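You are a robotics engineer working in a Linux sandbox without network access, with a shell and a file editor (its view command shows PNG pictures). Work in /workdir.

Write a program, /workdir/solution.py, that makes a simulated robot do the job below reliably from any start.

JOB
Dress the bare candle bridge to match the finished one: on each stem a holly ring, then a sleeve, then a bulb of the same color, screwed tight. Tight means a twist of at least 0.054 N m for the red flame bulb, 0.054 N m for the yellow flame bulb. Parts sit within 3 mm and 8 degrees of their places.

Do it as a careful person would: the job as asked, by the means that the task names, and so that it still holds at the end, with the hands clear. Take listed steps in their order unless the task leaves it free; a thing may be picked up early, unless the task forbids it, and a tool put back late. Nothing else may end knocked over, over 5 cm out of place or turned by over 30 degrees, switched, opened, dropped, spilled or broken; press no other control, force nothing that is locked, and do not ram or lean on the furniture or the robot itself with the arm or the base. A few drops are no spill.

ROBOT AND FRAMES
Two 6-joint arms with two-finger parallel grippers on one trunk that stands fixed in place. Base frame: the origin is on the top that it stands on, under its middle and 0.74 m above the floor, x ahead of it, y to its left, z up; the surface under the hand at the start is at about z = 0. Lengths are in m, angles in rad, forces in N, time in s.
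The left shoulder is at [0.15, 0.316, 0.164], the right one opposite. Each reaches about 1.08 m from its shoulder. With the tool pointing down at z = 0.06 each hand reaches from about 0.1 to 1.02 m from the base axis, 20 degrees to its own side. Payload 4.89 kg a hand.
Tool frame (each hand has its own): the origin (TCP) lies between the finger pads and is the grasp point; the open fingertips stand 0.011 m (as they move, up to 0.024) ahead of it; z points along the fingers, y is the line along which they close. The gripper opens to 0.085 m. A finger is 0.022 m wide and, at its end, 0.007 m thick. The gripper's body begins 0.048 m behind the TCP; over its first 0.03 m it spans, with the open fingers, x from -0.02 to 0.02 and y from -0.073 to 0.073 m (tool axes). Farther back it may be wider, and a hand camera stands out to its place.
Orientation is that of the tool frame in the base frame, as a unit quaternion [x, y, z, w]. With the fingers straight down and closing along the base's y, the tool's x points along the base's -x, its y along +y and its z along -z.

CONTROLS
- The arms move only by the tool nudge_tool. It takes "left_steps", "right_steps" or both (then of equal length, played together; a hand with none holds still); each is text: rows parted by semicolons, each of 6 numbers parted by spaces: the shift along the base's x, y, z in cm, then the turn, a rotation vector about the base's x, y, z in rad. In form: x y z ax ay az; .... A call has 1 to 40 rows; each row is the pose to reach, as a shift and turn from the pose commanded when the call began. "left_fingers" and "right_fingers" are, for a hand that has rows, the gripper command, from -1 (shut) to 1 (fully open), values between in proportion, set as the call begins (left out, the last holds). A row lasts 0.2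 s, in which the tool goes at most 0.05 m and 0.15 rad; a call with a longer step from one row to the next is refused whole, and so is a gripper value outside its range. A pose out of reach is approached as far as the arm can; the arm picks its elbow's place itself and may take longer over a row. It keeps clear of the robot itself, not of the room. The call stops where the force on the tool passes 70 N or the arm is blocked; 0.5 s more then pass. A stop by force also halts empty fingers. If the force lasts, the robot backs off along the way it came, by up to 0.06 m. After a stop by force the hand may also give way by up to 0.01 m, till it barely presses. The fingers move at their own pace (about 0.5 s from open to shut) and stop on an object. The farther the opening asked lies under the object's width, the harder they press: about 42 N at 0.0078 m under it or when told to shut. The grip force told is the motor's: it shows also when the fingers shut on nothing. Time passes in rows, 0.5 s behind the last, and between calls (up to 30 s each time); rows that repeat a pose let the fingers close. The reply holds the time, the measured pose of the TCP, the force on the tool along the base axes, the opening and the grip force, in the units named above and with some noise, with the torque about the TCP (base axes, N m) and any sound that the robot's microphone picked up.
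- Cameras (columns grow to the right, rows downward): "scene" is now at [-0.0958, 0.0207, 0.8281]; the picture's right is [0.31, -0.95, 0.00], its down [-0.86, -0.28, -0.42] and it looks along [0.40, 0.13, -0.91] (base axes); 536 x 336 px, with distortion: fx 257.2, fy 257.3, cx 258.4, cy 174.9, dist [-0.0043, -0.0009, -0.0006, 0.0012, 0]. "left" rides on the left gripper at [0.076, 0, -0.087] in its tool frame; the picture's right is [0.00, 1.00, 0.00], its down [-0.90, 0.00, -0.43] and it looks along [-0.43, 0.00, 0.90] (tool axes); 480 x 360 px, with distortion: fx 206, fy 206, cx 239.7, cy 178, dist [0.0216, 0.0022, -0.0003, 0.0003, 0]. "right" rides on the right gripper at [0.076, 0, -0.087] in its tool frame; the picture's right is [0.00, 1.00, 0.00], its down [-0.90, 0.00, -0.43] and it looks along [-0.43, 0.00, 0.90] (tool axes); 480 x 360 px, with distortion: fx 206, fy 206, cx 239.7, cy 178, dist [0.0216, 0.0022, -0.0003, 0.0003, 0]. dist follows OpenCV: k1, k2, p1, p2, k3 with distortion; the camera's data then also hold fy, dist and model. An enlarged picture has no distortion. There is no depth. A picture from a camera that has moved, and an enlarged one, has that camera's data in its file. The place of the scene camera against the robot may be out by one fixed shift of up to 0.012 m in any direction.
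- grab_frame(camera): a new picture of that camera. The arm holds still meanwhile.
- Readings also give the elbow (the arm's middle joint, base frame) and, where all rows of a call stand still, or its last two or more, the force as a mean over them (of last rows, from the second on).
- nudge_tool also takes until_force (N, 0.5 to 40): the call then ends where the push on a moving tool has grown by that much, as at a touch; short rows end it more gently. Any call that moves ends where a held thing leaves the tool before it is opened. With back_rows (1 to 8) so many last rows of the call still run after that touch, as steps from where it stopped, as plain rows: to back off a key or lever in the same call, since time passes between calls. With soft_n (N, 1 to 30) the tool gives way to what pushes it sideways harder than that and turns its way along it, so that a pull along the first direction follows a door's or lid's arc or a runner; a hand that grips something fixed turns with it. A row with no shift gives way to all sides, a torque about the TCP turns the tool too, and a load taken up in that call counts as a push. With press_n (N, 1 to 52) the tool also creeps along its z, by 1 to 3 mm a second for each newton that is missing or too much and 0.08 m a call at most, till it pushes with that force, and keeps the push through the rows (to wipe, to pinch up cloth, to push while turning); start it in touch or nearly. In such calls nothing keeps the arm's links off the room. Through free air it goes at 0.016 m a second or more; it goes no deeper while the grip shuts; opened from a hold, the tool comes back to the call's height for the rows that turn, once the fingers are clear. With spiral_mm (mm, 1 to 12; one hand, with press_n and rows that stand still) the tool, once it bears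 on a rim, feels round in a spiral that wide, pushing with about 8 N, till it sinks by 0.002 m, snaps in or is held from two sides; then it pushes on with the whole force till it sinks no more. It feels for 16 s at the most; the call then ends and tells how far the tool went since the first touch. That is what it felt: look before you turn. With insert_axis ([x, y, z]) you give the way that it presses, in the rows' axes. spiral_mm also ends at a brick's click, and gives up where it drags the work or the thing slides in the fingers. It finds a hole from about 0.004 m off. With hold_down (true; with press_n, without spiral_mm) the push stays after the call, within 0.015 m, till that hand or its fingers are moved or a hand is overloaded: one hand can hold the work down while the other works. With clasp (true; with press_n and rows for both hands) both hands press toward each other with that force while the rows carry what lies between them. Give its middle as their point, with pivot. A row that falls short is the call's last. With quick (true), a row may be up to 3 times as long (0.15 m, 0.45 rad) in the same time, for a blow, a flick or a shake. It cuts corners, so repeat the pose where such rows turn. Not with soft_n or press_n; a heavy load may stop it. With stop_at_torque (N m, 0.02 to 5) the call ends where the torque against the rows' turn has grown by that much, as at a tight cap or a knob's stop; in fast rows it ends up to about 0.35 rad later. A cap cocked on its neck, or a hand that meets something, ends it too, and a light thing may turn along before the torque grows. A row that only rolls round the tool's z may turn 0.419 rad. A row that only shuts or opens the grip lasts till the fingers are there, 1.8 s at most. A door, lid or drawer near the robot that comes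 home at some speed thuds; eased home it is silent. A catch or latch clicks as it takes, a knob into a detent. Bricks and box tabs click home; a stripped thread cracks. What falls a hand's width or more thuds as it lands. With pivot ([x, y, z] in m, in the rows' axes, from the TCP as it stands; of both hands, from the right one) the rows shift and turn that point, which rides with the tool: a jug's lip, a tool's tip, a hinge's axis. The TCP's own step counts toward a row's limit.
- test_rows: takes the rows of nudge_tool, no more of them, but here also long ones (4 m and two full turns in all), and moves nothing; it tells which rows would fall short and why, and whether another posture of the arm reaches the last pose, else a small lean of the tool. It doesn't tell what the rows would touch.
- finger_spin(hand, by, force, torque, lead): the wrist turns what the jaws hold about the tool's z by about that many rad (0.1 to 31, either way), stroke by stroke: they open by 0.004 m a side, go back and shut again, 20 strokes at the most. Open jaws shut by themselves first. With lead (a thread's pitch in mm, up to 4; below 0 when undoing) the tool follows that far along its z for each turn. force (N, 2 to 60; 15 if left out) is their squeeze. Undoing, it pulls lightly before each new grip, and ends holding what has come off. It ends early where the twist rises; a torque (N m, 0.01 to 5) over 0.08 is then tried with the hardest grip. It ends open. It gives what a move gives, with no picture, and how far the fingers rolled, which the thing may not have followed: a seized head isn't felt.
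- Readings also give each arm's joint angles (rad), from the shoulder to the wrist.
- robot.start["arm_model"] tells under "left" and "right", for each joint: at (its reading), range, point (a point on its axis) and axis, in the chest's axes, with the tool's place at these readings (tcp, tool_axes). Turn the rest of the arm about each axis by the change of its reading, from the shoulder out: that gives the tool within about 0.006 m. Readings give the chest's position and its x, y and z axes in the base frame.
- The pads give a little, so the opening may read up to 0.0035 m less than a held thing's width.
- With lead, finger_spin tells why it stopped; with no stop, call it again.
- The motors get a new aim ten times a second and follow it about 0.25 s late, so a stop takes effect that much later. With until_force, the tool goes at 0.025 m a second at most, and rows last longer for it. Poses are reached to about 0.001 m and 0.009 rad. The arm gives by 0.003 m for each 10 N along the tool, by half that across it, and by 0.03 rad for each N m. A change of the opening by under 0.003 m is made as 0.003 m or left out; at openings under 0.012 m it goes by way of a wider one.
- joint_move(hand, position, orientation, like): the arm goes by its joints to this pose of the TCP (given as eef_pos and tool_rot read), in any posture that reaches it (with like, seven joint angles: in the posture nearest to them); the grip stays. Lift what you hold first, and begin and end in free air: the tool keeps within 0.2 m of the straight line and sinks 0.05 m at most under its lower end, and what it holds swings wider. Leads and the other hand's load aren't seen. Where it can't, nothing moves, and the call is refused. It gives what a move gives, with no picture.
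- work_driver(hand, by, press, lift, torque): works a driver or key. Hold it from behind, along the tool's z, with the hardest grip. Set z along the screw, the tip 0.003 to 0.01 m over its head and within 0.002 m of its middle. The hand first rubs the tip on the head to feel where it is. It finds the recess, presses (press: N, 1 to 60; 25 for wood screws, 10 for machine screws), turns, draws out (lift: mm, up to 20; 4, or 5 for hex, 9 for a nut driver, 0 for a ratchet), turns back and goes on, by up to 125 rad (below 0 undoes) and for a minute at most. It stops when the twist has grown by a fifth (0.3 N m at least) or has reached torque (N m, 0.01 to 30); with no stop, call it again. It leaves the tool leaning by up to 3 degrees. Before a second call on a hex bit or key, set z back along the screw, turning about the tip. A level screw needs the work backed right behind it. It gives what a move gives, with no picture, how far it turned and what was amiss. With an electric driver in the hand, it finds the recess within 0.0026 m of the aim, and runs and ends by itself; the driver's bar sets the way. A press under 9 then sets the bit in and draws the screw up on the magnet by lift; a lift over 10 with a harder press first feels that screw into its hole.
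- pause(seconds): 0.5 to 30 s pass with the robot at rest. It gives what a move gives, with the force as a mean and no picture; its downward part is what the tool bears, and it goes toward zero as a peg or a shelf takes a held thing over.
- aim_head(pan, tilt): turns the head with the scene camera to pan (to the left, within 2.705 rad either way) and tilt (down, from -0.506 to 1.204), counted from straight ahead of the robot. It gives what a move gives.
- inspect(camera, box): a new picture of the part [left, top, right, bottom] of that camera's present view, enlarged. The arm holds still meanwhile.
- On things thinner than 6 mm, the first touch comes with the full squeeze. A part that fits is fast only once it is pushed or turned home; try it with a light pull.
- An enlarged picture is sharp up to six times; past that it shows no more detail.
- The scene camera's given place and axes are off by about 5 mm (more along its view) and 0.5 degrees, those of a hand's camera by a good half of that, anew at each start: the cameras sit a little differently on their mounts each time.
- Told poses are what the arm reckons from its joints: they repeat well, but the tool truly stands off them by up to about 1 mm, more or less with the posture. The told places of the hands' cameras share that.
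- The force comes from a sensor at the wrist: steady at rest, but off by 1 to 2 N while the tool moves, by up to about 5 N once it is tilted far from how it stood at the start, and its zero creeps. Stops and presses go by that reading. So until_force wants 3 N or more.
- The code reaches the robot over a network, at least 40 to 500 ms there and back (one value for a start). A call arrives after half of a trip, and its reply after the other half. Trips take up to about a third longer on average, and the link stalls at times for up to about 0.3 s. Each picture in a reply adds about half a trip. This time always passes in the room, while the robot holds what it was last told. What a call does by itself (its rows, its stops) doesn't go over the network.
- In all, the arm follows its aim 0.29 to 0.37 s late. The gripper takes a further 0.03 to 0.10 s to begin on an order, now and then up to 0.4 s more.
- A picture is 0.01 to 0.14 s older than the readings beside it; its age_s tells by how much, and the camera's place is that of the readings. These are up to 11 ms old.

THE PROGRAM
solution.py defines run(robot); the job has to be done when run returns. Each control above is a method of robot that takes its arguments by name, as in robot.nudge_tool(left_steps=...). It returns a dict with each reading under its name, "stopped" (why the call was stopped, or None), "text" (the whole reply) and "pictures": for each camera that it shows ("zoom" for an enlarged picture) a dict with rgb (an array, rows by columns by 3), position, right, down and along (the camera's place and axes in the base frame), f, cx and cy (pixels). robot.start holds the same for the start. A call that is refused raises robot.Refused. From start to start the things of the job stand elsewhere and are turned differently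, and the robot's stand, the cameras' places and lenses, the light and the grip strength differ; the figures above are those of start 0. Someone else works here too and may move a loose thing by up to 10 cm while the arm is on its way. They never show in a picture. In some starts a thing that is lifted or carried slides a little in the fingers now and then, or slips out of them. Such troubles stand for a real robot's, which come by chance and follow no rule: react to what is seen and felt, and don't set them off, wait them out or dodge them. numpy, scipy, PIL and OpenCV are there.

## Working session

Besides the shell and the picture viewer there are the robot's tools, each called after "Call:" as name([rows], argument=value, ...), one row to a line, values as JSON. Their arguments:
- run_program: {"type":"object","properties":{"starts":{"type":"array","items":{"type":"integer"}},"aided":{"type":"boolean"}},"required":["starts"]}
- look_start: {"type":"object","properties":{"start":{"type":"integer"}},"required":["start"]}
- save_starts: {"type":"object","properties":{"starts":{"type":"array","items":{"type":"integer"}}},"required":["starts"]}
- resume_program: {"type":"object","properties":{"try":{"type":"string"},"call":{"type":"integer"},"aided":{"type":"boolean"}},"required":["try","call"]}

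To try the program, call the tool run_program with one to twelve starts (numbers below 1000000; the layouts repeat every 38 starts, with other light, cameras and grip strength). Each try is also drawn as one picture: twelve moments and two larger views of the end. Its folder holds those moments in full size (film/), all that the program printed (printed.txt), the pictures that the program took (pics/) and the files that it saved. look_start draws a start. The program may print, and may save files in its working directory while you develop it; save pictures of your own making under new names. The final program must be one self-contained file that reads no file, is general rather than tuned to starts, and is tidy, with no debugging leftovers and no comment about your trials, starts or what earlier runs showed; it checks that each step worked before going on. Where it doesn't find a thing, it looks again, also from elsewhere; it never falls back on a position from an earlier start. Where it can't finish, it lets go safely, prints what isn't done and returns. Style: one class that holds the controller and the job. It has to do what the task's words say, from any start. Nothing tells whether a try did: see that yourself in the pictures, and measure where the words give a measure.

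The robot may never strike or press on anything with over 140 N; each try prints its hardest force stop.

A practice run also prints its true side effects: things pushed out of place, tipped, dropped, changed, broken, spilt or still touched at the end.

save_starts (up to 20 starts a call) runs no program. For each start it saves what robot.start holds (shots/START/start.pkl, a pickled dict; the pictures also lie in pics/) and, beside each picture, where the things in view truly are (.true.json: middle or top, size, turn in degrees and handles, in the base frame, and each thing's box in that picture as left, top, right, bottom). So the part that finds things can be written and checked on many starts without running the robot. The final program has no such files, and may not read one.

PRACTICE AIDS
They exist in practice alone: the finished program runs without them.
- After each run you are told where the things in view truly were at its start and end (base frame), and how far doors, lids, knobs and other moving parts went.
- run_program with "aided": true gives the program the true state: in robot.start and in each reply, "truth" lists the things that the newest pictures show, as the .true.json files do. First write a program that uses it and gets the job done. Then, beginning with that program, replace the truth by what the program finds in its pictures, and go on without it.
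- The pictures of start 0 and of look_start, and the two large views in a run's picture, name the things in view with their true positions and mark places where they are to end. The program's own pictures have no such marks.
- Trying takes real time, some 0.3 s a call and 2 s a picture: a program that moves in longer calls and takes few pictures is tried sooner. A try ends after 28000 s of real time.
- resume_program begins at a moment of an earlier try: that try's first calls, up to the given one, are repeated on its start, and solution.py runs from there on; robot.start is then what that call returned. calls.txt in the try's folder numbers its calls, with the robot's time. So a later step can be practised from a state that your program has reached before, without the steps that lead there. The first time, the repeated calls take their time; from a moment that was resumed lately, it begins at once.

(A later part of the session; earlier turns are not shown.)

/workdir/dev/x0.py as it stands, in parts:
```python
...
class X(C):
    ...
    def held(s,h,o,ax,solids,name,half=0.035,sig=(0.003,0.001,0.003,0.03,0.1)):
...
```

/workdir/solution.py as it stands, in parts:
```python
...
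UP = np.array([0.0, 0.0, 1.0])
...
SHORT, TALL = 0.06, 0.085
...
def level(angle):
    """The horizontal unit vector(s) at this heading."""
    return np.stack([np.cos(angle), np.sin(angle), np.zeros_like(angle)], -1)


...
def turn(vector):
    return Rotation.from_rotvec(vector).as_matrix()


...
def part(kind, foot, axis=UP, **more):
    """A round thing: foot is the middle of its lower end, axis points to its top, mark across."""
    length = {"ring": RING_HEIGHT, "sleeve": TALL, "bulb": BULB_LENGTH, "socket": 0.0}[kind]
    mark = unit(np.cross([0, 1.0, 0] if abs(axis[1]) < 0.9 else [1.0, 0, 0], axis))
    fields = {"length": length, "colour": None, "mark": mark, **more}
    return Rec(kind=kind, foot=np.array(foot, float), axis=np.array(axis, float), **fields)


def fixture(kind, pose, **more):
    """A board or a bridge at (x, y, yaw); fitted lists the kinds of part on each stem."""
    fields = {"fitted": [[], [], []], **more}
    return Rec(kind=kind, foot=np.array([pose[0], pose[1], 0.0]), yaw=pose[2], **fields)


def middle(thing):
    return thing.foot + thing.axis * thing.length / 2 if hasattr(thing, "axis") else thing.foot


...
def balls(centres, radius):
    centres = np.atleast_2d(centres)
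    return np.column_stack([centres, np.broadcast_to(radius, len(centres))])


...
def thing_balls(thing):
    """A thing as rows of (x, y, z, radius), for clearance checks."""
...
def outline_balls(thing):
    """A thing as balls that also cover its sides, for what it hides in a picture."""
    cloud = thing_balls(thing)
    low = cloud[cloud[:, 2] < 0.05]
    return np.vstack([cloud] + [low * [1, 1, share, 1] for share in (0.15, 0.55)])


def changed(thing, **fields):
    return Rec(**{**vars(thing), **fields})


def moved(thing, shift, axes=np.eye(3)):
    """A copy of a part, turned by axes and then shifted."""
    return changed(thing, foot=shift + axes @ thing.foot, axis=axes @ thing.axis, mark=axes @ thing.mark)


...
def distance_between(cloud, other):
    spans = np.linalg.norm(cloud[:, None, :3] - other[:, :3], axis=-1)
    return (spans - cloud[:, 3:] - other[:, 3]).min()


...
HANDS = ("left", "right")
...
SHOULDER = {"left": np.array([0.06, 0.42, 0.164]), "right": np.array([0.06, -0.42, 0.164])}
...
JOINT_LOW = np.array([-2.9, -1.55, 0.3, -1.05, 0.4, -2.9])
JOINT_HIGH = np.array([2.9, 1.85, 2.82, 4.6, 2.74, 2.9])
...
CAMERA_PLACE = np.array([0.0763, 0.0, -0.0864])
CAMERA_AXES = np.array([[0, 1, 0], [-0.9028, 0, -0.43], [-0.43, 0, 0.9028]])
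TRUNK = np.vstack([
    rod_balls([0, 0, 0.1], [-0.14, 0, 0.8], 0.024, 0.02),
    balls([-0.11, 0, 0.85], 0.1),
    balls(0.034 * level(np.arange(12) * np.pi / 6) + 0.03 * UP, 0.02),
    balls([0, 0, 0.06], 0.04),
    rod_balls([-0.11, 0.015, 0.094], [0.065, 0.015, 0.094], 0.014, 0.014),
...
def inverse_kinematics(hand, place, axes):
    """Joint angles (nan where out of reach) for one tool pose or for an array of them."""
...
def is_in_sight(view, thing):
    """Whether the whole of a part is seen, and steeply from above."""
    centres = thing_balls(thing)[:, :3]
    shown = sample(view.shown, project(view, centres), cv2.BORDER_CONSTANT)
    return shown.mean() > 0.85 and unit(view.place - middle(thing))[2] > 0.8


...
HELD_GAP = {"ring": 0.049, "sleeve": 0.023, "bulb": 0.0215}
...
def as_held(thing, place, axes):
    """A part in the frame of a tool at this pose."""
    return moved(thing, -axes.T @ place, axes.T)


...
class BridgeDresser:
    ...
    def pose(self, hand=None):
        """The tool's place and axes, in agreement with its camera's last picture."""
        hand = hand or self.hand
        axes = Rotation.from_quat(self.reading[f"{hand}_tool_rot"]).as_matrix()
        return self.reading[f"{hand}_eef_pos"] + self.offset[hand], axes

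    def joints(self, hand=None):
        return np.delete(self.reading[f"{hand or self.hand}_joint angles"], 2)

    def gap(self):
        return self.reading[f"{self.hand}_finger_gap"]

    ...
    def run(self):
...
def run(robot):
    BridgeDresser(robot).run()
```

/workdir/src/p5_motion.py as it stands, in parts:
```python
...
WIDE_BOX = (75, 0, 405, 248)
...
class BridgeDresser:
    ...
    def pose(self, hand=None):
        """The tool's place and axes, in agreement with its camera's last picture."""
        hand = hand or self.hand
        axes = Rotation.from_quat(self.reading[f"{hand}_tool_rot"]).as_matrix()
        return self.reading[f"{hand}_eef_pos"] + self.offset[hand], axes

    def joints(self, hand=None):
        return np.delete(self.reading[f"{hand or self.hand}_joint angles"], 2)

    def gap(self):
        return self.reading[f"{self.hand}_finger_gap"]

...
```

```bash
    def fixtures(self):
        return [thing for thing in (self.bare, self.finished, *self.boards) if thing]

    def scene(self, hand, without=None, other_joints=PARKED):
        things = [thing for thing in self.fixtures() + self.parts if thing is not without]
        cloud = np.vstack([thing_balls(thing) for thing in things] + [balls([0, 0, 0.0], 0.01)])
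        return Rec(things=cloud, other_arm=arm_balls(OTHER[hand], other_joints), wall=self.wall)

    def follow(self, places, axes, opening=None, **options):
        """Plays poses as rows; returns why the call was stopped, if it was."""
        if opening is not None:
            options[f"{self.hand}_fingers"] = float(np.clip(2 * opening / FULL_GAP - 1, -1, 1))
        for rows in np.array_split(np.arange(len(places)), (len(places) + 39) // 40):
            place, now = self.pose()
            steps = np.hstack([100 * (places[rows] - place),
                               Rotation.from_matrix(axes[rows] @ now.T).as_rotvec()])
            options[f"{self.hand}_steps"] = "; ".join(" ".join(f"{v:.4f}" for v in row) for row in steps)
            reply = self.call("nudge_tool", **options)
            if reply["stopped"]:
                return reply["stopped"]
            if "out of reach" in reply["text"]:
                raise Failed("a pose was out of reach")
        return None

    def feel(self, place, axes=None, shift=ROW_SHIFT, **options):
        """Moves the tool along a straight line; returns why it was stopped, if it was."""
        start = self.pose()
        places, frames = straight_path(start, (place, start[1] if axes is None else axes), shift)
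        index = np.append(np.arange(len(places)), -1)
        return self.follow(places[index], frames[index], **options)

    def slide(self, place, axes=None, **options):
        stopped = self.feel(place, axes, **options)
        if stopped:
            raise Failed(f"the {self.hand} hand was stopped: {stopped}")

    def rise(self, height, **options):
        self.slide(self.pose()[0] + height * UP, **options)

    def set_fingers(self, opening):
        place, axes = self.pose()
        self.follow(np.array([place] * 4), np.array([axes] * 4), opening)

    def travel(self, goal, opening=None):
        """Takes the arm over and round all known things to these joint angles."""
        hand, start = self.hand, np.clip(self.joints(), JOINT_LOW, JOINT_HIGH)
        scene = self.scene(hand, other_joints=self.joints(OTHER[hand]))
        load, gap = self.held and thing_balls(self.held), max(self.gap(), opening or 0)
        ends = clearance(hand, np.array([start, goal]), gap, scene, load)
        wanted = np.minimum([0, 0.015, 0.21], ends.min(0) - [0.002, 0.002, 0.01])
        route = ends[1].min() > -0.005 and find_route(
            hand, start, goal, lambda q: (clearance(hand, q, gap, scene, load) - wanted).min(-1))
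        if not route:
            raise Failed(f"no free way was found for the {hand} arm")
        path = joint_path(hand, route)
        arm = forward_kinematics(hand, np.vstack([path, path[-1]]))
        stopped = self.follow(arm.place, arm.axes, opening)
        if stopped:
            self.outdated = True
            raise Failed(f"the {hand} arm was stopped on its way: {stopped}")

    def park(self):
        if np.abs(self.joints() - PARKED).max() > 0.1:
            self.travel(PARKED)

    def use(self, hand):
        """Parks the other arm and goes on with this one."""
        self.hand = OTHER[hand]
        self.park()
        self.hand = hand

    def ranked(self, hand, places, axes, gap, lifts=(0.0,), penalty=0.0, without=None, load=None):
        """Indices of the tool poses that have room at all these lifts, the best first."""
        scene = self.scene(hand, without)
        q = inverse_kinematics(hand, places, axes)
        cost = 0.1 * np.nan_to_num(np.abs(q - self.joints(hand)) @ JOINT_WEIGHTS) + penalty
        room = np.full(len(places), 0.012)
        for lift in lifts:
            left = np.nonzero(room > 0.0005)[0]
            q = inverse_kinematics(hand, places[left] + lift * UP, axes[left])
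            robot, things, table = clearance(hand, q, gap, scene, load).T
            room[left] = np.min([room[left], robot + 0.002, things, np.sign(table + 0.002)], axis=0)
        return [i for i in np.argsort(cost - 150 * room) if room[i] > 0.0005]

    def go_to_any(self, places, axes, order, opening=None):
        """Travels to the first of these poses to which there is a way; returns its index."""
        for i in order[:5]:
            before = self.reading["time_s"]
            try:
                self.travel(inverse_kinematics(self.hand, places[i], axes[i]), opening)
                return i
            except Failed:
                if self.reading["time_s"] > before:
                    raise
        raise Failed(f"the {self.hand} arm does not get there")

E
sed -i 's/^SIDE = {"left": 1.0, "right": -1.0}/OTHER = {"left": "right", "right": "left"}\nSIDE = {"left": 1.0, "right": -1.0}/' src/p2_arm.py
cat > src/p6_look.py <<'E'
    # ------------------------------------------------------------ looking

    def picture(self, box):
        reply = self.call("inspect", camera=self.hand, box=[int(round(edge)) for edge in box])
        view = make_view(reply["pictures"]["zoom"], self.mount[self.hand])
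        self.offset[self.hand] = view.tool_place - self.reading[f"{self.hand}_eef_pos"]
        return view

    def zoom(self, point, reach):
        """An enlarged picture that shows at least reach (m) round the point."""
        place, axes = self.pose()
        wide = self.robot.start["pictures"][self.hand]
        camera = Rec(place=place + axes @ CAMERA_PLACE, axes=CAMERA_AXES @ axes.T,
                     f=wide["f"], centre=np.array([wide["cx"], wide["cy"]]))
        size = np.array(wide["rgb"].shape[1::-1])
        share = 2 * reach * camera.f / ((point - camera.place) @ camera.axes[2]) / size[1]
        half = np.clip(share, 1 / 6, 1) * size / 2
        centre = np.clip(project(camera, point), half, size - half)
        return self.picture([*(centre - half), *(centre + half)])

    def close_up(self, thing, margin=0.012):
        if thing.kind == "sleeve" and not is_lying(thing):
            return self.zoom(thing.foot + thing.length * thing.axis, SLEEVE_RADIUS + margin)
        return self.zoom(middle(thing), max(thing.length / 2, RING_RADIUS) + margin)

    def wide_view(self):
        """A picture of the table under the hand, with the robot and its load blanked."""
        view = self.picture(WIDE_BOX)
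        clouds = [TRUNK] + [arm_balls(hand, self.joints(hand))[4 * (hand == self.hand):] for hand in HANDS]
        if self.held:
            clouds.append(thing_balls(moved(self.held, *self.pose())))
        return add_layers(view, covered(view, np.vstack(clouds), 0.004) | covered_by_fingers(view, self.gap()))

    def look_from_above(self, point, distance, yaws=YAWS):
        """Brings the camera over a point, which then lies in the picture's free part."""
        options = np.array([(yaw, lean, extra) for extra in (0, 0.06)
                            for lean in (0, -0.25, 0.25, -0.5, 0.5) for yaw in yaws])
        axes = np.array([tool_down(yaw, lean - 0.14) for yaw, lean, _ in options])
        sight = (distance + options[:, 2:]) * [-np.sin(0.14), 0, np.cos(0.14)]
        places = point - dot(axes, (CAMERA_PLACE + sight)[:, None])
        order = self.ranked(self.hand, places, axes, self.gap(), penalty=np.abs(options) @ [0, 4, 12],
                            load=self.held and thing_balls(self.held))
        self.go_to_any(places, axes, order)

    def survey(self):
        """Looks over the whole table, each time from other places, and notes all things anew."""
        shift = np.random.default_rng(self.surveys).uniform(-0.04, 0.04, 2) * (self.surveys > 0)
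        self.surveys += 1
        views = []
        for hand in (self.hand, OTHER[self.hand]):
            self.use(hand)
            for x, y in SURVEY_SPOTS + shift:
                try:
                    self.look_from_above(np.array([x, SIDE[hand] * y, 0]), 0.38, SURVEY_YAWS)
                    views.append(self.wide_view())
                except Failed as failure:
                    print(f"One view is left out: {failure}")
        if not views:
            raise Failed("the table could not be looked at")
        self.note_fixtures(views)
        self.parts = []
        for view in views:
            self.note_parts(view)
        self.outdated = False

    def note_fixtures(self, views):
        self.boards = find_fixtures(views, "board")
        bridges = find_fixtures(views, "bridge")[:2]
        if len(bridges) < 2:
            raise Failed("the two bridges were not both seen")
        if self.bare:
            finished, bare = sorted(bridges, key=lambda b: np.linalg.norm(b.foot - self.finished.foot))
        else:
            bare, finished = sorted(bridges, key=lambda b: holly_on(views, b))
            waists = [hoop(seated(finished, i, "bulb"), BULB_WAIST, 0.005, 8) for i in range(3)]
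            self.colours = [bulb_colour(views, points) for points in waists]
            if None in self.colours:
                raise Failed("the bulbs of the finished bridge were not seen")
        before = self.bare or changed(bare, yaw=finished.yaw)
        bare.yaw += np.pi * round((before.yaw - bare.yaw) / np.pi)
        self.bare, self.finished = changed(bare, fitted=before.fitted), changed(finished, fitted=[KINDS] * 3)
        self.wall = self.finished.foot[0] + 0.13

    def note_parts(self, view):
        """Adds the loose parts in a view, and forgets those that it shows to be gone."""
        bridges = np.vstack([outline_balls(self.bare), outline_balls(self.finished)])
        view.shown = view.shown * ~covered(view, bridges, 0.003)
        found = [thing for thing in find_parts(view) if middle(thing)[0] < self.wall - 0.03]
        self.parts = distinct(found + [thing for thing in self.parts if not is_gone(view, thing)])

    def look_round(self, point):
        """Looks at the table round a point and brings the things there up to date."""
        self.look_from_above(point * [1, 1, 0], 0.28)
        view = self.wide_view()
        if any(is_gone(view, thing) for thing in self.fixtures()):
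            self.outdated = True
            raise Failed("a bridge or a board is no longer where it was")
        for thing in self.parts:
            thing.score *= 0.7
        self.note_parts(view)
        return view

    def calibrate(self):
        """Finds how the hand's camera really sits, and the bridge's place, from views of its stems."""
        sightings = []
        for quarter, distance in enumerate((0.2, 0.15, 0.23, 0.16)):
            yaws = self.bare.yaw + np.pi / 2 * (quarter + 0.5) + np.linspace(-0.5, 0.5, 5)
            try:
                self.look_from_above(stem_top(self.bare, 1), distance, yaws)
            except Failed as failure:
                print(f"One view is left out: {failure}")
                continue
            for index in range(3):
                view = self.zoom(stem_top(self.bare, index), 0.024)
                socket = measure_socket(view, stem_top(self.bare, index), 0.005)
                if socket.score > 0.5:
                    sightings.append((view.picture, index, project(view, socket.foot)))

        def misfits(values):
            bridge, errors = fixture("bridge", values[6:]), [values[:6] / MOUNT_DOUBT]
            for picture, index, pixel in sightings:
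                seen = on_plane(make_view(picture, values[:6]), pixel, STEM_TOPS[index])
                errors.append((seen - stem_top(bridge, index))[:2] / 0.0003)
            return np.concatenate(errors)

        start = [*self.mount[self.hand], *self.bare.foot[:2], self.bare.yaw]
        fit = least_squares(misfits, least_squares(misfits, start, loss="soft_l1").x, loss="cauchy")
        if np.sum(np.linalg.norm(fit.fun[6:].reshape(-1, 2), axis=1) < 3) < max(6, 0.7 * len(sightings)):
            self.outdated = True
            raise Failed("the views of the bare bridge's stems do not agree")
        self.mount[self.hand] = fit.x[:6]
        self.bare = fixture("bridge", fit.x[6:], fitted=self.bare.fitted)

E
cat > src/p7_job.py <<'E'
    # ------------------------------------------------------------ planning

    def open_stems(self, kind):
        """The stems that are to get this kind of part next, the low ones first."""
        return [i for i in (0, 2, 1) if len(self.bare.fitted[i]) == KINDS.index(kind)]

    def stems_for(self, thing):
        return [i for i in self.open_stems(thing.kind)
                if abs(seated(self.bare, i, thing.kind).length - thing.length) < 0.005
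                and thing.colour in (None, self.colours[i])]

    def stem_poses(self, hand, held, index):
        """Tool poses that hold a part at the mouth of a stem, and those with room, the best first."""
        top = stem_top(self.bare, index)
        places, axes = poses_for(held, top + held.length / 2 * UP)
        depth = THREAD_START if held.kind == "bulb" else top[2] - seated(self.bare, index, held.kind).foot[2]
        lifts = (-depth, 0.04, -depth / 2, 0.0)
        order = self.ranked(hand, places, axes, OPEN_GAP[held.kind], lifts)
        seen = self.ranked(hand, self.past(held, places, axes), axes, HELD_GAP[held.kind], load=thing_balls(held))
        return places, axes, [i for i in order if i in seen]

    @staticmethod
    def past(held, places, axes):
        over, back = LOOK_PAST[held.kind]
        return places + over * UP - back * unit(axes[..., 2] * [1, 1, 0])

    def plan(self, thing):
        """The most useful way to take a part: a hand, grasps in order, and the stem if it is in reach."""
        grasps, plans = grasps_of(thing), []
        for hand in (self.hand, OTHER[self.hand]):
            order = self.ranked(hand, grasps.places, grasps.axes, OPEN_GAP[thing.kind], APPROACH,
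                                grasps.penalty, without=thing)
            for i in [i for i in order if grasps.uses[i] == TO_STEM][:4]:
                held = as_held(thing, grasps.places[i], grasps.axes[i])
                for index in self.stems_for(thing):
                    if len(self.stem_poses(hand, held, index)[2]) > 1:
                        order = [i] + [j for j in order if grasps.uses[j] == TO_STEM and j != i]
                        return Rec(hand=hand, order=order, use=TO_STEM, stem=index)
            for use, fitting in ((TO_STAND, [i for i in order if grasps.uses[i] == TO_STAND]), (TO_MOVE, order)):
                if fitting:
                    plans.append(Rec(hand=hand, order=fitting, use=use, stem=None))
        return max(plans, key=lambda plan: plan.use, default=None)

    def choose(self, kind):
        """The part to take next, with its plan; it may be one that lies in the way."""
        wanted = [thing for thing in self.parts if thing.kind == kind]
        fitting = [thing for thing in wanted if self.stems_for(thing)]
        options = [(thing, plan) for thing in fitting or wanted if (plan := self.plan(thing))]
        if options:
            return max(options, key=lambda o: (o[0].score > 0.3, o[1].stem != 1, o[1].use, o[1].hand == self.hand))
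        for blocked in fitting:
            for thing in sorted(self.parts, key=lambda t: np.linalg.norm(middle(t) - middle(blocked)))[1:]:
                near = distance_between(thing_balls(thing), thing_balls(blocked)) < 0.05
                if near and (plan := self.plan(thing)):
                    return thing, plan
        self.outdated = True
        raise Failed(f"no {kind} that is still needed was found within reach")

    # ------------------------------------------------------------ handling parts

    def forget(self, thing):
        self.parts = [other for other in self.parts if other is not thing]

    def examine(self, thing):
        """Looks at a part and its neighbours from above, and measures it closely."""
        self.look_round(middle(thing))
        near = [other for other in self.parts
                if other.kind == thing.kind and np.linalg.norm((middle(other) - middle(thing))[:2]) < 0.03]
        if not near:
            raise Failed(f"the {thing.kind} is no longer where it was")
        guess = min(near, key=lambda other: np.linalg.norm(middle(other) - middle(thing)))
        view = self.close_up(guess, 0.02)
        thing = grounded(view, measure_loose(view, guess))
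        self.forget(guess)
        if thing.score < 0.4:
            raise Failed(f"what looked like a {thing.kind} is none")
        self.parts.append(thing)
        return thing

    def pick(self, thing, order):
        """Takes a part with the first of these grasps that can be reached, and lifts it."""
        grasps = grasps_of(thing)
        i = self.go_to_any(grasps.places + 0.1 * UP, grasps.axes, order, OPEN_GAP[thing.kind])
        self.slide(grasps.places[i] + 0.045 * UP, grasps.axes[i])
        view = self.close_up(thing)
        seen = grounded(view, measure_loose(view, thing, 0.002, sure=True))
        if seen.score < 0.4:
            raise Failed(f"the {thing.kind} is no longer where it was")
        grasps = grasps_of(seen)
        self.slide(grasps.places[i] + 0.012 * UP, grasps.axes[i], shift=0.02, until_force=10)
        self.feel(grasps.places[i], grasps.axes[i], shift=0.006, until_force=8)
        if self.pose()[0][2] > grasps.places[i][2] + 0.003:
            raise Failed(f"the fingers met something beside the {thing.kind}")
        self.set_fingers(SHUT_GAP[thing.kind])
        self.forget(thing)
        place, axes = self.pose()
        self.held = changed(as_held(seen, place, axes), up=axes[2], rest=middle(seen)[2], origin=middle(seen))
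        self.check_grip()
        self.rise(0.015, shift=0.01)
        self.rise(0.085)
        self.measure_held()

    def check_grip(self):
        kind = self.held.kind
        if self.gap() < SHUT_GAP[kind] + 0.0012:
            self.held, self.outdated = None, True
            raise Failed(f"the {kind} is not in the fingers")

    def measure_held(self):
        """Looks how the part lies between the fingers now."""
        self.check_grip()
        view = self.close_up(moved(self.held, *self.pose()), 0.008)
        seen = moved(self.held, view.tool_place, view.tool_axes)
        for _ in range(3):
            guess, seen = seen, measure_held(view, seen)
            if np.linalg.norm(seen.foot - guess.foot) < 0.0015:
                break
        if seen.score < 0.3:
            raise Failed(f"the {seen.kind} could not be made out in the fingers")
        self.held = as_held(seen, view.tool_place, view.tool_axes)

    def release(self):
        """Opens the fingers; returns the part where it is left."""
        thing = moved(self.held, *self.pose())
        self.set_fingers(OPEN_GAP[thing.kind])
        self.held = None
        return thing

    def free_spots(self, near):
        """Places on the table with room round them, the nearest first."""
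        x, y = np.mgrid[0.15:self.wall - 0.15:0.035, -0.42:0.43:0.035]
        spots = np.column_stack([x.ravel(), y.ravel(), np.zeros(x.size)])
        cloud = np.vstack([self.scene(self.hand).things] + [balls(SHOULDER[hand], 0.12) for hand in HANDS])
        room = (np.linalg.norm(spots[:, None, :2] - cloud[:, :2], axis=-1) - cloud[:, 3]).min(1)
        cost = np.linalg.norm(spots - near, axis=1) - 6 * np.minimum(room, 0.09)
        return [spots[i] for i in np.argsort(cost) if room[i] > 0.05]

    def set_down(self, upright):
        """Puts the held part on a free spot, if possible one from which it can go to its stem."""
        held = self.held
        height = held.length / 2 if upright else held.rest - grounded_gap(held)
        up = held.axis if upright else unit(held.up - (held.up @ held.axis) * held.axis)
        options = []
        for spot in self.free_spots(held.origin)[:30]:
            places, axes = poses_for(held, spot + height * UP, up)
            for i in self.ranked(self.hand, places, axes, OPEN_GAP[held.kind], APPROACH)[:1 if upright else 12:2]:
                plan = self.plan(moved(held, places[i], axes[i]))
                options.append((plan.use if plan else -1, spot, places[i], axes[i]))
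            best = TO_STAND if held.kind == "sleeve" and not upright else TO_STEM
            if options and (max(o[0] for o in options) >= best or not self.stems_for(held)):
                break
        if not options:
            raise Failed(f"there is no free spot for the {held.kind}")
        _, spot, place, axes = max(options, key=lambda option: option[0])
        self.travel(inverse_kinematics(self.hand, place + 0.1 * UP, axes))
        self.measure_held()
        held = self.held
        up = held.axis if upright else unit(held.up - (held.up @ held.axis) * held.axis)
        axes = turn_between(axes @ up, UP) @ axes
        place = spot + height * UP - axes @ middle(held)
        self.slide(place + 0.012 * UP, axes, shift=0.025, until_force=8)
        self.feel(place - 0.004 * UP, axes, shift=0.002, until_force=3)
        self.parts.append(changed(self.release(), score=0.5))
        self.rise(0.1)

    # ------------------------------------------------------------ dressing a stem

    def locate_stem(self, index):
        top = stem_top(self.bare, index)
        socket = measure_socket(self.zoom(top, 0.018), top)
        if socket.score < 0.45:
            self.outdated = True
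            raise Failed("the stem is no longer where it was")
        self.bare.foot = self.bare.foot + socket.foot - top
        return socket.foot

    def enter(self, index):
        """Brings the lower end of the held part onto a stem, or into its socket."""
        places, axes, order = self.stem_poses(self.hand, self.held, index)
        self.go_to_any(self.past(self.held, places, axes), axes, order)
        for attempt in range(4):
            self.measure_held()
            top, axes = self.locate_stem(index), self.pose()[1]
            axes = turn_between(axes @ self.held.axis, UP) @ axes
            mouth = top - axes @ self.held.foot
            self.slide(mouth + 0.012 * UP, axes, shift=0.02)
            self.slide(mouth + 0.003 * UP, axes)
            self.feel(mouth - 0.01 * UP, axes, shift=0.002, until_force=6)
            self.check_grip()
            if self.pose()[0][2] < mouth[2] - 0.0025:
                return mouth
            self.slide(mouth + 0.012 * UP, axes)
            self.slide(self.past(self.held, mouth, axes), axes)
        raise Failed(f"the {self.held.kind} does not go onto its stem")

    def slip_on(self, index):
        """Puts the held ring or sleeve over a stem and down to its seat."""
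        mouth = self.enter(index)
        seat = seated(self.bare, index, self.held.kind)
        place = mouth - (STEM_TOPS[index] - seat.foot[2]) * UP
        if not self.feel(place + 0.008 * UP, shift=0.005, until_force=10):
            self.feel(place - 0.003 * UP, shift=0.002, until_force=5)
        thing = self.release()
        self.bare.fitted[index].append(thing.kind)
        self.slide(mouth + 0.03 * UP if thing.kind == "ring" else place + 0.04 * UP)
        seen = measure_fitted(self.close_up(seat), changed(seat, mark=unit(thing.mark * [1, 1, 0])))
        if seen.score < 0.4 or abs(seen.foot[2] - seat.foot[2]) > 0.003:
            print(f"The {thing.kind} on stem {index + 1} does not seem to sit right.")

    def roll(self, angle):
        place, axes = self.pose()
        self.follow(np.array([place] * 3), np.array([axes @ turn(angle * UP)] * 3))
        return self.reading[f"{self.hand}_torque"][2]

    def screw_in(self, index):
        """Stands the held bulb in a socket, takes it from above and screws it tight."""
        self.enter(index)
        bulb = self.release()
        self.parts.append(bulb)
        place, axes = self.pose()
        self.slide(place - 0.04 * axes[:, 2] + 0.015 * UP, shift=0.02)
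        top = stem_top(self.bare, index)
        axes = np.array([tool_down(yaw) for yaw in YAWS])
        places = np.tile(top + 0.038 * UP, (len(YAWS), 1))
        roll = np.nan_to_num(inverse_kinematics(self.hand, places, axes)[:, 5])
        order = self.ranked(self.hand, places, axes, OPEN_GAP["bulb"], (-0.01, 0.02, 0.06), np.abs(roll), bulb)
        i = self.go_to_any(places + 0.06 * UP, axes, order)
        seen = measure_fitted(self.close_up(bulb), part("bulb", top - THREAD_START * UP))
        self.forget(bulb)
        if seen.score < 0.4 or seen.axis[2] < np.cos(0.2):
            self.outdated = True
            raise Failed("the bulb does not stand in its socket")
        self.bare.fitted[index].append("bulb")
        self.slide(places[i], axes[i], shift=0.015, until_force=8)
        for angle in (10.0, 10.0, 6.0):
            reply = self.call("finger_spin", hand=self.hand, by=angle, torque=0.07, lead=1000 * THREAD_PITCH)
            if "twist" in reply["text"]:
                break
        slack = self.roll(0)
        self.set_fingers(SHUT_GAP["bulb"])
        twist = 0
        for _ in range(25):
            twist = self.roll(0.04) - slack
            if twist > TWIST_WANTED:
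                break
        self.set_fingers(OPEN_GAP["bulb"])
        self.slide(places[i] + 0.06 * UP, axes[i])
        seat = seated(self.bare, index, "bulb")
        seen = measure_fitted(self.close_up(seat), seat)
        print(f"Bulb {index + 1}: twist {twist:.3f} N m, {1000 * (seen.foot - seat.foot)[2]:+.1f} mm from its seat.")

    # ------------------------------------------------------------ the job

    def step(self, kind):
        """Takes one part a stage nearer to its stem."""
        thing, plan = self.choose(kind)
        self.use(plan.hand)
        thing = self.examine(thing)
        plan = self.plan(thing)
        if not plan:
            raise Failed(f"there is no room to take the {thing.kind}")
        self.use(plan.hand)
        self.pick(thing, plan.order)
        if plan.use != TO_STEM:
            self.set_down(plan.use == TO_STAND or not is_lying(thing))
        elif thing.kind == "bulb":
            self.screw_in(plan.stem)
        else:
            self.slip_on(plan.stem)

    def recover(self):
        """Frees the working hand and takes it up out of the way."""
        if self.held:
            self.check_grip()
            self.set_down(abs(self.held.up @ self.held.axis) > 0.7)
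        height = self.pose()[0][2]
        if height < 0.16:
            self.set_fingers(max(self.gap(), 0.033))
            self.rise(min(0.1, 0.2 - height))

    def missing(self):
        fitted = self.bare.fitted if self.bare else [[]] * 3
        return [(kind, index) for kind in KINDS for index in range(3) if kind not in fitted[index]]

    def run(self):
        failures = 0
        for _ in range(40):
            if not self.missing() or failures > 7:
                break
            try:
                if self.outdated:
                    self.recover()
                    self.survey()
                for hand in (self.hand, OTHER[self.hand]):
                    if not self.mount[hand].any():
                        self.use(hand)
                        self.calibrate()
                self.recover()
                self.step(self.missing()[0][0])
            except Failed as failure:
                print(f"Trying again: {failure}.")
                failures += 1
        try:
            self.recover()
            self.park()
        except Failed as failure:
            print(f"The hand could not be taken away: {failure}.")
        for kind, index in self.missing():
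            print(f"Not done: the {kind} on stem {index + 1}.")


def run(robot):
    BridgeDresser(robot).run()
E
python3 - <<'E'
s=open('/workdir/src/p7_job.py').read()
s=s.replace("held.rest - grounded_gap(held)","BULB_RADIUS").replace(", rest=middle(seen)[2]","")
open('/workdir/src/p7_job.py','w').write(s)
E
cat > dev/mk.sh <<'E'
cd /workdir; cat src/p1_shapes.py src/p2_arm.py src/p3_view.py src/p4_find.py src/p4b_measure.py src/p4c_grasp.py src/p5_motion.py src/p6_look.py src/p7_job.py "$@" > solution.py
E
sh dev/mk.sh; python3 -c "exec(open('solution.py').read())"; wc solution.py; cat dev/truth.py; python3 -m pyflakes solution.py 2>&1 | head
```

```text
 1534  8764 73873 solution.py
import json,pickle,numpy as np
def truth_things(s,ns):
    T={}
    for c in ['scene','left','right']:
        for t in json.load(open(f'/workdir/shots/{s}/pics/000_{c}.true.json'))['things']: T[t['name'],tuple(t['centre'])]=t
    return [conv(t,ns) for t in T.values()]
def conv(t,ns):
    n=t['name']; c=np.array(t['centre']); yaw=np.radians(t['yaw']); lv=ns['level'](yaw)
    if 'bridge' in n: return ns['fixture']('finished' if 'fin' in n else 'bare',c,yaw)
    if 'board' in n or 'holder' in n: return ns['fixture']('board',c,yaw)
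    kind='ring' if 'ring' in n else 'sleeve' if 'sleeve' in n else 'bulb'; L=t['size'][2]
    ax=ns['UP'] if t['tilt']<45 else -lv
    return ns['part'](kind,c-ax*L/2,ax,length=L,colour=n.split()[0] if kind=='bulb' else None)
python3.13: No module named pyflakes
```

```bash
cd /workdir && cat > dev/fake.py <<'E'
# kinematic stand-in with truth-based perception: catches typos and planning gaps
import numpy as np,pickle,sys,json,time,traceback
exec(open('/workdir/solution.py').read().split('# DEV')[0])
def world(n,rng):
    T={}
    for c in('scene','left','right'):
        for t in json.load(open(f'/workdir/shots/{n}/pics/000_{c}.true.json'))['things']: T[t['name'],tuple(t['centre'])]=t
    F=[];P=[]
    for t in T.values():
        nm=t['name']; c=np.array(t['centre']); y=np.radians(t['yaw'])
        if 'bridge' in nm: F.append(fixture('bridge',[*c[:2],y],score=1,fin='fin' in nm))
        elif 'board' in nm or 'holder' in nm: F.append(fixture('board',[*c[:2],y],score=1))
    for t in sorted(T.values(),key=lambda t:t['tilt']):
        nm=t['name']; c=np.array(t['centre']); L=t['size'][2]
        if 'bridge' in nm or 'board' in nm or 'holder' in nm: continue
        kind='ring' if 'ring' in nm else 'sleeve' if 'sleeve' in nm else 'bulb'; cl=np.vstack([outline_balls(x) for x in F+P])
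        opts=[part(kind,c-ax*L/2,ax,length=L,colour=nm.split()[0] if kind=='bulb' else None,score=1) for ax in([UP] if t['tilt']<45 else level(rng.uniform(0,7,30)))]
        P.append(max(opts,key=lambda p:min(0,distance_between(thing_balls(p),cl))))
    want=[('ring',0.012,None)]*3+[('sleeve',SHORT,None)]*2+[('sleeve',TALL,None),('bulb',0.057,'yellow')]+[('bulb',0.057,'red')]*2
    for p in P: want.remove(next(w for w in want if w[0]==p.kind and abs(w[1]-p.length)<0.002 and w[2]==p.colour))
    for k,L,c in want:
        cl=np.vstack([outline_balls(x) for x in F+P]+[TRUNK]+[balls(SHOULDER[h]*[1,1,0],0.12) for h in HANDS])
        while True:
            p=part(k,[rng.uniform(0.1,0.45),rng.uniform(-0.4,0.4),0.011*(k=='bulb')],level(rng.uniform(0,7)) if k=='bulb' else UP,length=L,colour=c,score=1)
            if distance_between(thing_balls(p),cl)>0.01: P.append(p); break
    return F,P
class Fake:
    class Refused(Exception): pass
    def __init__(s,n,seed):
        s.start=pickle.load(open(f'/workdir/shots/{n}/start.pkl','rb')); s.r=dict(s.start); s.r['text']='twist'; s.r['stopped']=None
        s.F,s.P=world(n,np.random.default_rng(seed)); s.held=None; s.pics=0; s.picks=0
    def tool(s,h): return np.array(s.r[h+'_eef_pos']),Rotation.from_quat(s.r[h+'_tool_rot']).as_matrix()
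    def nudge_tool(s,**k):
        for h in HANDS:
            if h+'_steps' in k:
                rows=np.array([[float(x) for x in r.split()] for r in k[h+'_steps'].split(';')]); assert len(rows)<=40
                d=np.diff(np.vstack([np.zeros(6),rows]),axis=0); assert np.linalg.norm(d[:,:3],axis=1).max()<5.001
                Rs=Rotation.from_rotvec(np.vstack([np.zeros(3),rows[:,3:]])); assert (Rs[1:]*Rs[:-1].inv()).magnitude().max()<0.1501
                s.r['time_s']+=0.2*len(rows)+0.8; p0,R0=s.tool(h)
                if h+'_fingers' in k:
                    g=(k[h+'_fingers']+1)*0.0425
                    if s.held and g>HELD_GAP[s.held.kind]:
                        t=moved(s.held,p0,R0); s.held=None
                        if t.foot[2]<0.016: s.P.append(t)
                    near=[t for t in s.P if np.linalg.norm(middle(t)-p0)<0.05 and g<HELD_GAP[t.kind] and abs((middle(t)-p0)@R0[:,1])<0.003]
                    if near: s.held=as_held(near[0],p0,R0); s.P=[t for t in s.P if t is not near[0]]; s.picks+=1
                    s.r[h+'_finger_gap']=HELD_GAP[s.held.kind] if s.held else g
                p=p0+rows[-1,:3]/100; R=turn(rows[-1,3:])@R0
                if k.get('until_force')==3: p=p+0.004*UP
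                q=inverse_kinematics(h,p,R)
                if not(np.all(q>JOINT_LOW-0.05) and np.all(q<JOINT_HIGH+0.05)): print('!! LIMIT',q,traceback.extract_stack()[-5].name)
                s.r[h+'_eef_pos']=p; s.r[h+'_tool_rot']=Rotation.from_matrix(R).as_quat(); s.r[h+'_joint angles']=np.insert(q,2,0)
                s.r[h+'_torque']=[0,0,0.11*(np.abs(rows[-1,3:]).max()>0.01)]
        return dict(s.r)
    def finger_spin(s,**k): return dict(s.r)
    def inspect(s,camera,box):
        s.pics+=1; p,R=s.tool(camera); A=CAMERA_AXES@R.T; z=480/(box[2]-box[0])
        return {'pictures':{'zoom':dict(rgb=np.zeros((358,480,3),'u1'),position=p+R@CAMERA_PLACE,right=A[0],down=A[1],along=A[2],f=206*z,cx=(240-box[0])*z,cy=(178-box[1])*z)}}
ok=lambda t:changed(t,score=1)
measure_loose=measure_held=measure_fitted=lambda v,t,*a,**k:ok(t)
measure_socket=lambda v,top,*a:ok(part('socket',top+1e-6))
find_fixtures=lambda v,kind:[changed(f) for f in W.F if f.kind==kind]
holly_on=lambda v,b:b.fin
bulb_colour=lambda v,p:'yellow' if p[0,2]>0.14 else 'red'
is_gone=lambda v,t:False
def add_layers(v,h): v.shown=np.ones((358,480),'f4')*~h; return v
find_parts=lambda v:[ok(t) for t in W.P if is_in_sight(v,t)]
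for a in sys.argv[1:] or ['0']:
    n=int(a); t=time.time(); W=Fake(n%38,n); run(W); print('==',n,'cpu %.0f'%(time.time()-t),'robot %.0f'%W.r['time_s'],'pics',W.pics,'picks',W.picks,flush=True)
E
python3 dev/fake.py 0 1 2>&1 | tail -30
```

```text
Bulb 1: twist 0.110 N m, +0.0 mm from its seat.
Bulb 3: twist 0.110 N m, +0.0 mm from its seat.
Bulb 2: twist 0.110 N m, +0.0 mm from its seat.
== 0 cpu 8 robot 506 pics 105 picks 10
Bulb 1: twist 0.110 N m, +0.0 mm from its seat.
Bulb 3: twist 0.110 N m, +0.0 mm from its seat.
Bulb 2: twist 0.110 N m, +0.0 mm from its seat.
== 1 cpu 14 robot 532 pics 105 picks 10
```

```bash
cd /workdir && cat > dev/log.py <<'E'
# DEV
import pickle,sys,traceback,time
np.set_printoptions(precision=4,suppress=True,linewidth=200)
_LOG=open('log.txt','w'); _PICS=[]; _FITS=[]; _E=[]
def note(*a): print('%6.1f'%_E[0].reading['time_s'],*a,file=_LOG,flush=True)
def mm(v): return np.round(1000*np.asarray(v),1).tolist()
_print=print
def print(*a,**k):
    if 'file' in k: return _print(*a,**k)
    _print(*a); note('PRINT',*a)
def _wrap(name):
    f=globals()[name]
    def g(view,thing,*a,**k):
        out=f(view,thing,*a,**k); who=sys._getframe(1).f_code.co_name
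        if who!='find_parts':
            t0=part('socket',thing) if name=='measure_socket' else thing
            _FITS.append(dict(fn=name,who=who,pic=view.index,before=vars(t0),after=vars(out),args=(a,k)))
            if who!='calibrate':
                R=view.tool_axes.T if name=='measure_held' else np.eye(3)
                note('  fit',who,out.kind,'pic',view.index,'score %.2f'%out.score,'at',mm(middle(out)),'dfoot',mm(R@(out.foot-t0.foot)),'daxis %.1f'%np.degrees(np.arccos(np.clip(out.axis@t0.axis,-1,1))),'z %.3f'%out.axis[2])
        return out
    globals()[name]=g
for _n in('measure_loose','measure_held','measure_socket','measure_fitted'): _wrap(_n)
class Exp(BridgeDresser):
    n=0
    def call(s,control,**a):
        r=super().call(control,**a); s.n+=1; h=s.hand
        extra=[x for x in r['text'].split('\n') if x and not x.startswith(('left_','right_','chest','head','time_s','right joint','left joint'))] if control!='inspect' else []
        if control!='inspect' and (extra or 'until_force' in a or sys._getframe(2).f_code.co_name in('roll','set_fingers')):
            who=[f.name for f in traceback.extract_stack() if f.name not in('follow','feel','slide','call','g','rise')][-1]
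            note('  #%d'%s.n,who,'p',mm(s.pose()[0]),'F',np.round(r[h+'_wrist_force'],1).tolist(),'Tz',r[h+'_torque'][2],'gap',r[h+'_finger_gap'],*extra)
        return r
    def picture(s,box):
        v=super().picture(box); v.index=len(_PICS); p=dict(v.picture); p['rgb']=cv2.imencode('.png',p['rgb'])[1]
        _PICS.append(dict(pic=p,mount=s.mount[s.hand],hand=s.hand,q={h:s.joints(h) for h in HANDS},gap=s.gap(),wide=tuple(box)==WIDE_BOX,t=s.reading['time_s'],offset=s.offset[s.hand]))
        return v
def _trace(name):
    f=getattr(BridgeDresser,name)
    def g(s,*a,**k):
        note('#%d'%s.n,name,s.hand,*[x if not isinstance(x,Rec) else (x.kind,x.colour,x.length,mm(middle(x)),x.axis.round(2).tolist()) for x in a if not isinstance(x,list)])
        out=f(s,*a,**k)
        if name=='survey':
            note('  bare',mm(s.bare.foot),round(s.bare.yaw,2),round(s.bare.score,2),'fin',mm(s.finished.foot),round(s.finished.score,2),s.colours,'boards',len(s.boards))
            for x in s.parts: note('  part',x.kind,x.colour,x.length,mm(middle(x)),x.axis.round(2).tolist(),round(x.score,2))
        if name=='calibrate': note('  mount',mm(s.mount[s.hand]),'bare',mm(s.bare.foot))
        if name=='enter': note('  depth',mm(out[2]-s.pose()[0][2]))
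        return out
    setattr(Exp,name,g)
for _n in('survey','calibrate','examine','pick','set_down','enter','slip_on','screw_in'): _trace(_n)
def run(robot):
    e=Exp(robot); _E.append(e)
    try: e.run()
    except Exception: print(traceback.format_exc())
    note('END cpu',time.process_time())
    pickle.dump(dict(pics=_PICS,fits=_FITS),open('log.pkl','wb'))
E
sh dev/mk.sh dev/log.py; (python3 dev/fake.py $(seq 2 37) 2>&1 | grep -v '^Bulb' > /tmp/fake.txt &)
```

```text
(no output)
```

Call:
run_program(starts=[0,1,3,4])

```text
start 0: the program ran to its end; ended at 399 s after 167 calls; force stops 0; side effects: none; picture: runs/020_start0/film.png
truly, at the start (base frame, m): bare candle bridge middle [0.252, 0.09, 0.071], turned -92.0 degrees; holly ring middle [0.183, 0.35, 0.006], turned 178.0 degrees; short candle sleeve middle [0.139, 0.284, 0.03], turned 103.0 degrees; holly ring middle [0.084, 0.076, 0.006], turned -19.0 degrees; tall candle sleeve middle [0.407, 0.183, 0.043], turned 55.0 degrees; holly ring middle [0.407, 0.108, 0.006], turned -20.0 degrees; short candle sleeve middle [0.023, 0.139, 0.03], turned -35.0 degrees; red flame bulb middle [0.283, -0.122, 0.011], turned 86.0 degrees; yellow flame bulb middle [0.12, -0.174, 0.011], turned 127.0 degrees; red flame bulb middle [0.352, 0.011, 0.011], turned -163.0 degrees; finished candle bridge middle [0.51, 0.12, 0.093], turned -90.0 degrees; bulb holder middle [0.21, -0.14, 0.01], turned -90.0 degrees; peg board middle [0.28, 0.38, 0.013], turned -90.0 degrees
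truly, at the end (base frame, m): bare candle bridge middle [0.252, 0.09, 0.071], turned -92.0 degrees; holly ring middle [0.395, 0.421, 0.006], turned 28.0 degrees; short candle sleeve middle [0.139, 0.284, 0.03], turned 103.0 degrees; holly ring middle [0.084, 0.076, 0.006], turned -19.0 degrees; tall candle sleeve middle [0.407, 0.183, 0.043], turned 55.0 degrees; holly ring middle [0.395, 0.105, 0.006], turned -19.0 degrees; short candle sleeve middle [0.023, 0.139, 0.03], turned -35.0 degrees; red flame bulb middle [0.283, -0.122, 0.011], turned 86.0 degrees; yellow flame bulb middle [0.12, -0.174, 0.011], turned 127.0 degrees; red flame bulb middle [0.352, 0.011, 0.011], turned -163.0 degrees
Trying again: the ring is not in the fingers.
Trying again: the right arm does not get there.
Trying again: what looked like a ring is none.
Trying again: the right arm does not get there.
Trying again: what looked like a ring is none.
Trying again: what looked like a ring is none.
Trying again: no ring that is still needed was found within reach.
Trying again: what looked like a ring is none.
Not done: the ring on stem 1.
Not done: the ring on stem 2.
Not done: the ring on stem 3.
Not done: the sleeve on stem 1.
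Not done: the sleeve on stem 2.
Not done: the sleeve on stem 3.
Not done: the bulb on stem 1.
Not done: the bulb on stem 2.
Not done: the bulb on stem 3.

start 1: the program ran to its end; ended at 159 s after 87 calls; force stops 0; side effects: bridge ring is still touched; picture: runs/020_start1/film.png
truly, at the start (base frame, m): bare candle bridge middle [0.24, -0.019, 0.071], turned -144.0 degrees; holly ring middle [0.292, 0.186, 0.006], turned -76.0 degrees; short candle sleeve middle [0.134, 0.224, 0.03], turned -53.0 degrees; holly ring middle [0.474, 0.351, 0.006], turned -20.0 degrees; tall candle sleeve middle [0.308, 0.346, 0.043], turned -126.0 degrees; holly ring middle [0.458, -0.022, 0.006], turned 164.0 degrees; short candle sleeve middle [0.522, 0.073, 0.03], turned -21.0 degrees; red flame bulb middle [0.096, -0.235, 0.011], turned 99.0 degrees; yellow flame bulb middle [0.376, -0.117, 0.011], turned 92.0 degrees; red flame bulb middle [0.275, -0.177, 0.011], turned 160.0 degrees; finished candle bridge middle [0.61, -0.03, 0.093], turned -90.0 degrees; peg board middle [0.38, 0.23, 0.013], turned -90.0 degrees
truly, at the end (base frame, m): bare candle bridge middle [0.24, -0.019, 0.071], turned -144.0 degrees; holly ring middle [0.292, 0.186, 0.006], turned -76.0 degrees; short candle sleeve middle [0.134, 0.224, 0.03], turned -53.0 degrees; holly ring middle [0.503, 0.352, 0.107], turned -33.0 degrees; tall candle sleeve middle [0.308, 0.346, 0.043], turned -126.0 degrees; holly ring middle [0.458, -0.022, 0.006], turned 164.0 degrees; short candle sleeve middle [0.522, 0.073, 0.03], turned -21.0 degrees; red flame bulb middle [0.096, -0.235, 0.011], turned 99.0 degrees; yellow flame bulb middle [0.376, -0.117, 0.011], turned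 92.0 degrees; red flame bulb middle [0.275, -0.177, 0.011], turned 160.0 degrees; peg board middle [0.38, 0.23, 0.013], turned -90.0 degrees; finished candle bridge middle [0.61, -0.03, 0.093], turned -90.0 degrees
Trying again: what looked like a ring is none.
Trying again: what looked like a ring is none.
Trying again: the ring could not be made out in the fingers.
Trying again: the ring could not be made out in the fingers.
Trying again: the ring could not be made out in the fingers.
Trying again: the ring could not be made out in the fingers.
Trying again: the ring could not be made out in the fingers.
Trying again: the ring could not be made out in the fingers.
The hand could not be taken away: the ring could not be made out in the fingers.
Not done: the ring on stem 1.
Not done: the ring on stem 2.
Not done: the ring on stem 3.
Not done: the sleeve on stem 1.
Not done: the sleeve on stem 2.
Not done: the sleeve on stem 3.
Not done: the bulb on stem 1.
Not done: the bulb on stem 2.
Not done: the bulb on stem 3.

start 3: the program ran to its end; ended at 277 s after 147 calls; force stops 0; side effects: none; picture: runs/020_start3/film.png
truly, at the start (base frame, m): bare candle bridge middle [0.369, -0.096, 0.071], turned 68.0 degrees; holly ring middle [0.229, -0.034, 0.006], turned 8.0 degrees; short candle sleeve middle [0.097, -0.118, 0.03], turned -88.0 degrees; holly ring middle [0.128, 0.233, 0.006], turned -45.0 degrees; tall candle sleeve middle [0.237, 0.131, 0.043], turned 18.0 degrees; holly ring middle [0.148, 0.074, 0.006], turned 26.0 degrees; short candle sleeve middle [0.116, -0.05, 0.03], turned 54.0 degrees; yellow flame bulb middle [0.217, -0.159, 0.011], turned 77.0 degrees; red flame bulb middle [0.346, -0.291, 0.011], turned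 -138.0 degrees; finished candle bridge middle [0.56, -0.13, 0.093], turned -90.0 degrees; peg board middle [0.33, 0.13, 0.013], turned -90.0 degrees
truly, at the end (base frame, m): bare candle bridge middle [0.369, -0.096, 0.071], turned 68.0 degrees; holly ring middle [0.229, -0.034, 0.006], turned 8.0 degrees; short candle sleeve middle [0.097, -0.118, 0.03], turned -88.0 degrees; holly ring middle [0.337, -0.175, 0.03], turned -90.0 degrees; tall candle sleeve middle [0.237, 0.131, 0.043], turned 18.0 degrees; holly ring middle [0.15, 0.071, 0.006], turned 29.0 degrees; short candle sleeve middle [0.116, -0.05, 0.03], turned 54.0 degrees; red flame bulb middle [0.138, -0.271, 0.011], turned -3.0 degrees; yellow flame bulb middle [0.217, -0.159, 0.011], turned 77.0 degrees; red flame bulb middle [0.346, -0.291, 0.011], turned -138.0 degrees
Trying again: what looked like a ring is none.
Trying again: what looked like a ring is none.
Trying again: the ring is no longer where it was.
Trying again: what looked like a ring is none.
The ring on stem 1 does not seem to sit right.
Trying again: what looked like a ring is none.
Trying again: no ring that is still needed was found within reach.
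Trying again: what looked like a ring is none.
Trying again: the right arm does not get there.
Not done: the ring on stem 2.
Not done: the ring on stem 3.
Not done: the sleeve on stem 1.
Not done: the sleeve on stem 2.
Not done: the sleeve on stem 3.
Not done: the bulb on stem 1.
Not done: the bulb on stem 2.
Not done: the bulb on stem 3.

start 4: the program ran to its end; ended at 689 s after 317 calls; force stops 0; side effects: none; picture: runs/020_start4/film.png
truly, at the start (base frame, m): bare candle bridge middle [0.277, -0.043, 0.071], turned -169.0 degrees; holly ring middle [0.486, 0.331, 0.006], turned 53.0 degrees; short candle sleeve middle [0.582, 0.146, 0.03], turned 145.0 degrees; holly ring middle [0.141, 0.183, 0.006], turned 69.0 degrees; tall candle sleeve middle [0.248, 0.255, 0.011], turned 62.0 degrees; holly ring middle [0.191, 0.36, 0.006], turned 31.0 degrees; short candle sleeve middle [0.105, 0.032, 0.03], turned -121.0 degrees; red flame bulb middle [0.379, -0.3, 0.011], turned 78.0 degrees; yellow flame bulb middle [0.327, -0.147, 0.011], turned -133.0 degrees; red flame bulb middle [0.161, -0.159, 0.011], turned -43.0 degrees; finished candle bridge middle [0.61, -0.08, 0.093], turned -90.0 degrees; peg board middle [0.327, 0.156, 0.013], turned -76.0 degrees
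truly, at the end (base frame, m): bare candle bridge middle [0.277, -0.043, 0.071], turned -169.0 degrees; holly ring middle [0.486, 0.331, 0.006], turned 53.0 degrees; short candle sleeve middle [0.582, 0.146, 0.03], turned 145.0 degrees; holly ring middle [0.194, -0.058, 0.03], turned 159.0 degrees; tall candle sleeve middle [0.248, 0.255, 0.011], turned 62.0 degrees; holly ring middle [0.191, 0.36, 0.006], turned 31.0 degrees; short candle sleeve middle [0.105, 0.032, 0.03], turned -121.0 degrees; red flame bulb middle [0.379, -0.3, 0.011], turned 78.0 degrees; yellow flame bulb middle [0.327, -0.147, 0.011], turned -133.0 degrees; red flame bulb middle [0.161, -0.159, 0.011], turned -43.0 degrees
Trying again: the views of the bare bridge's stems do not agree.
Trying again: the views of the bare bridge's stems do not agree.
Trying again: the views of the bare bridge's stems do not agree.
Trying again: the views of the bare bridge's stems do not agree.
Trying again: the views of the bare bridge's stems do not agree.
Trying again: the views of the bare bridge's stems do not agree.
Trying again: what looked like a ring is none.
The ring on stem 1 does not seem to sit right.
Trying again: what looked like a ring is none.
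Not done: the ring on stem 2.
Not done: the ring on stem 3.
Not done: the sleeve on stem 1.
Not done: the sleeve on stem 2.
Not done: the sleeve on stem 3.
Not done: the bulb on stem 1.
Not done: the bulb on stem 2.
Not done: the bulb on stem 3.
```

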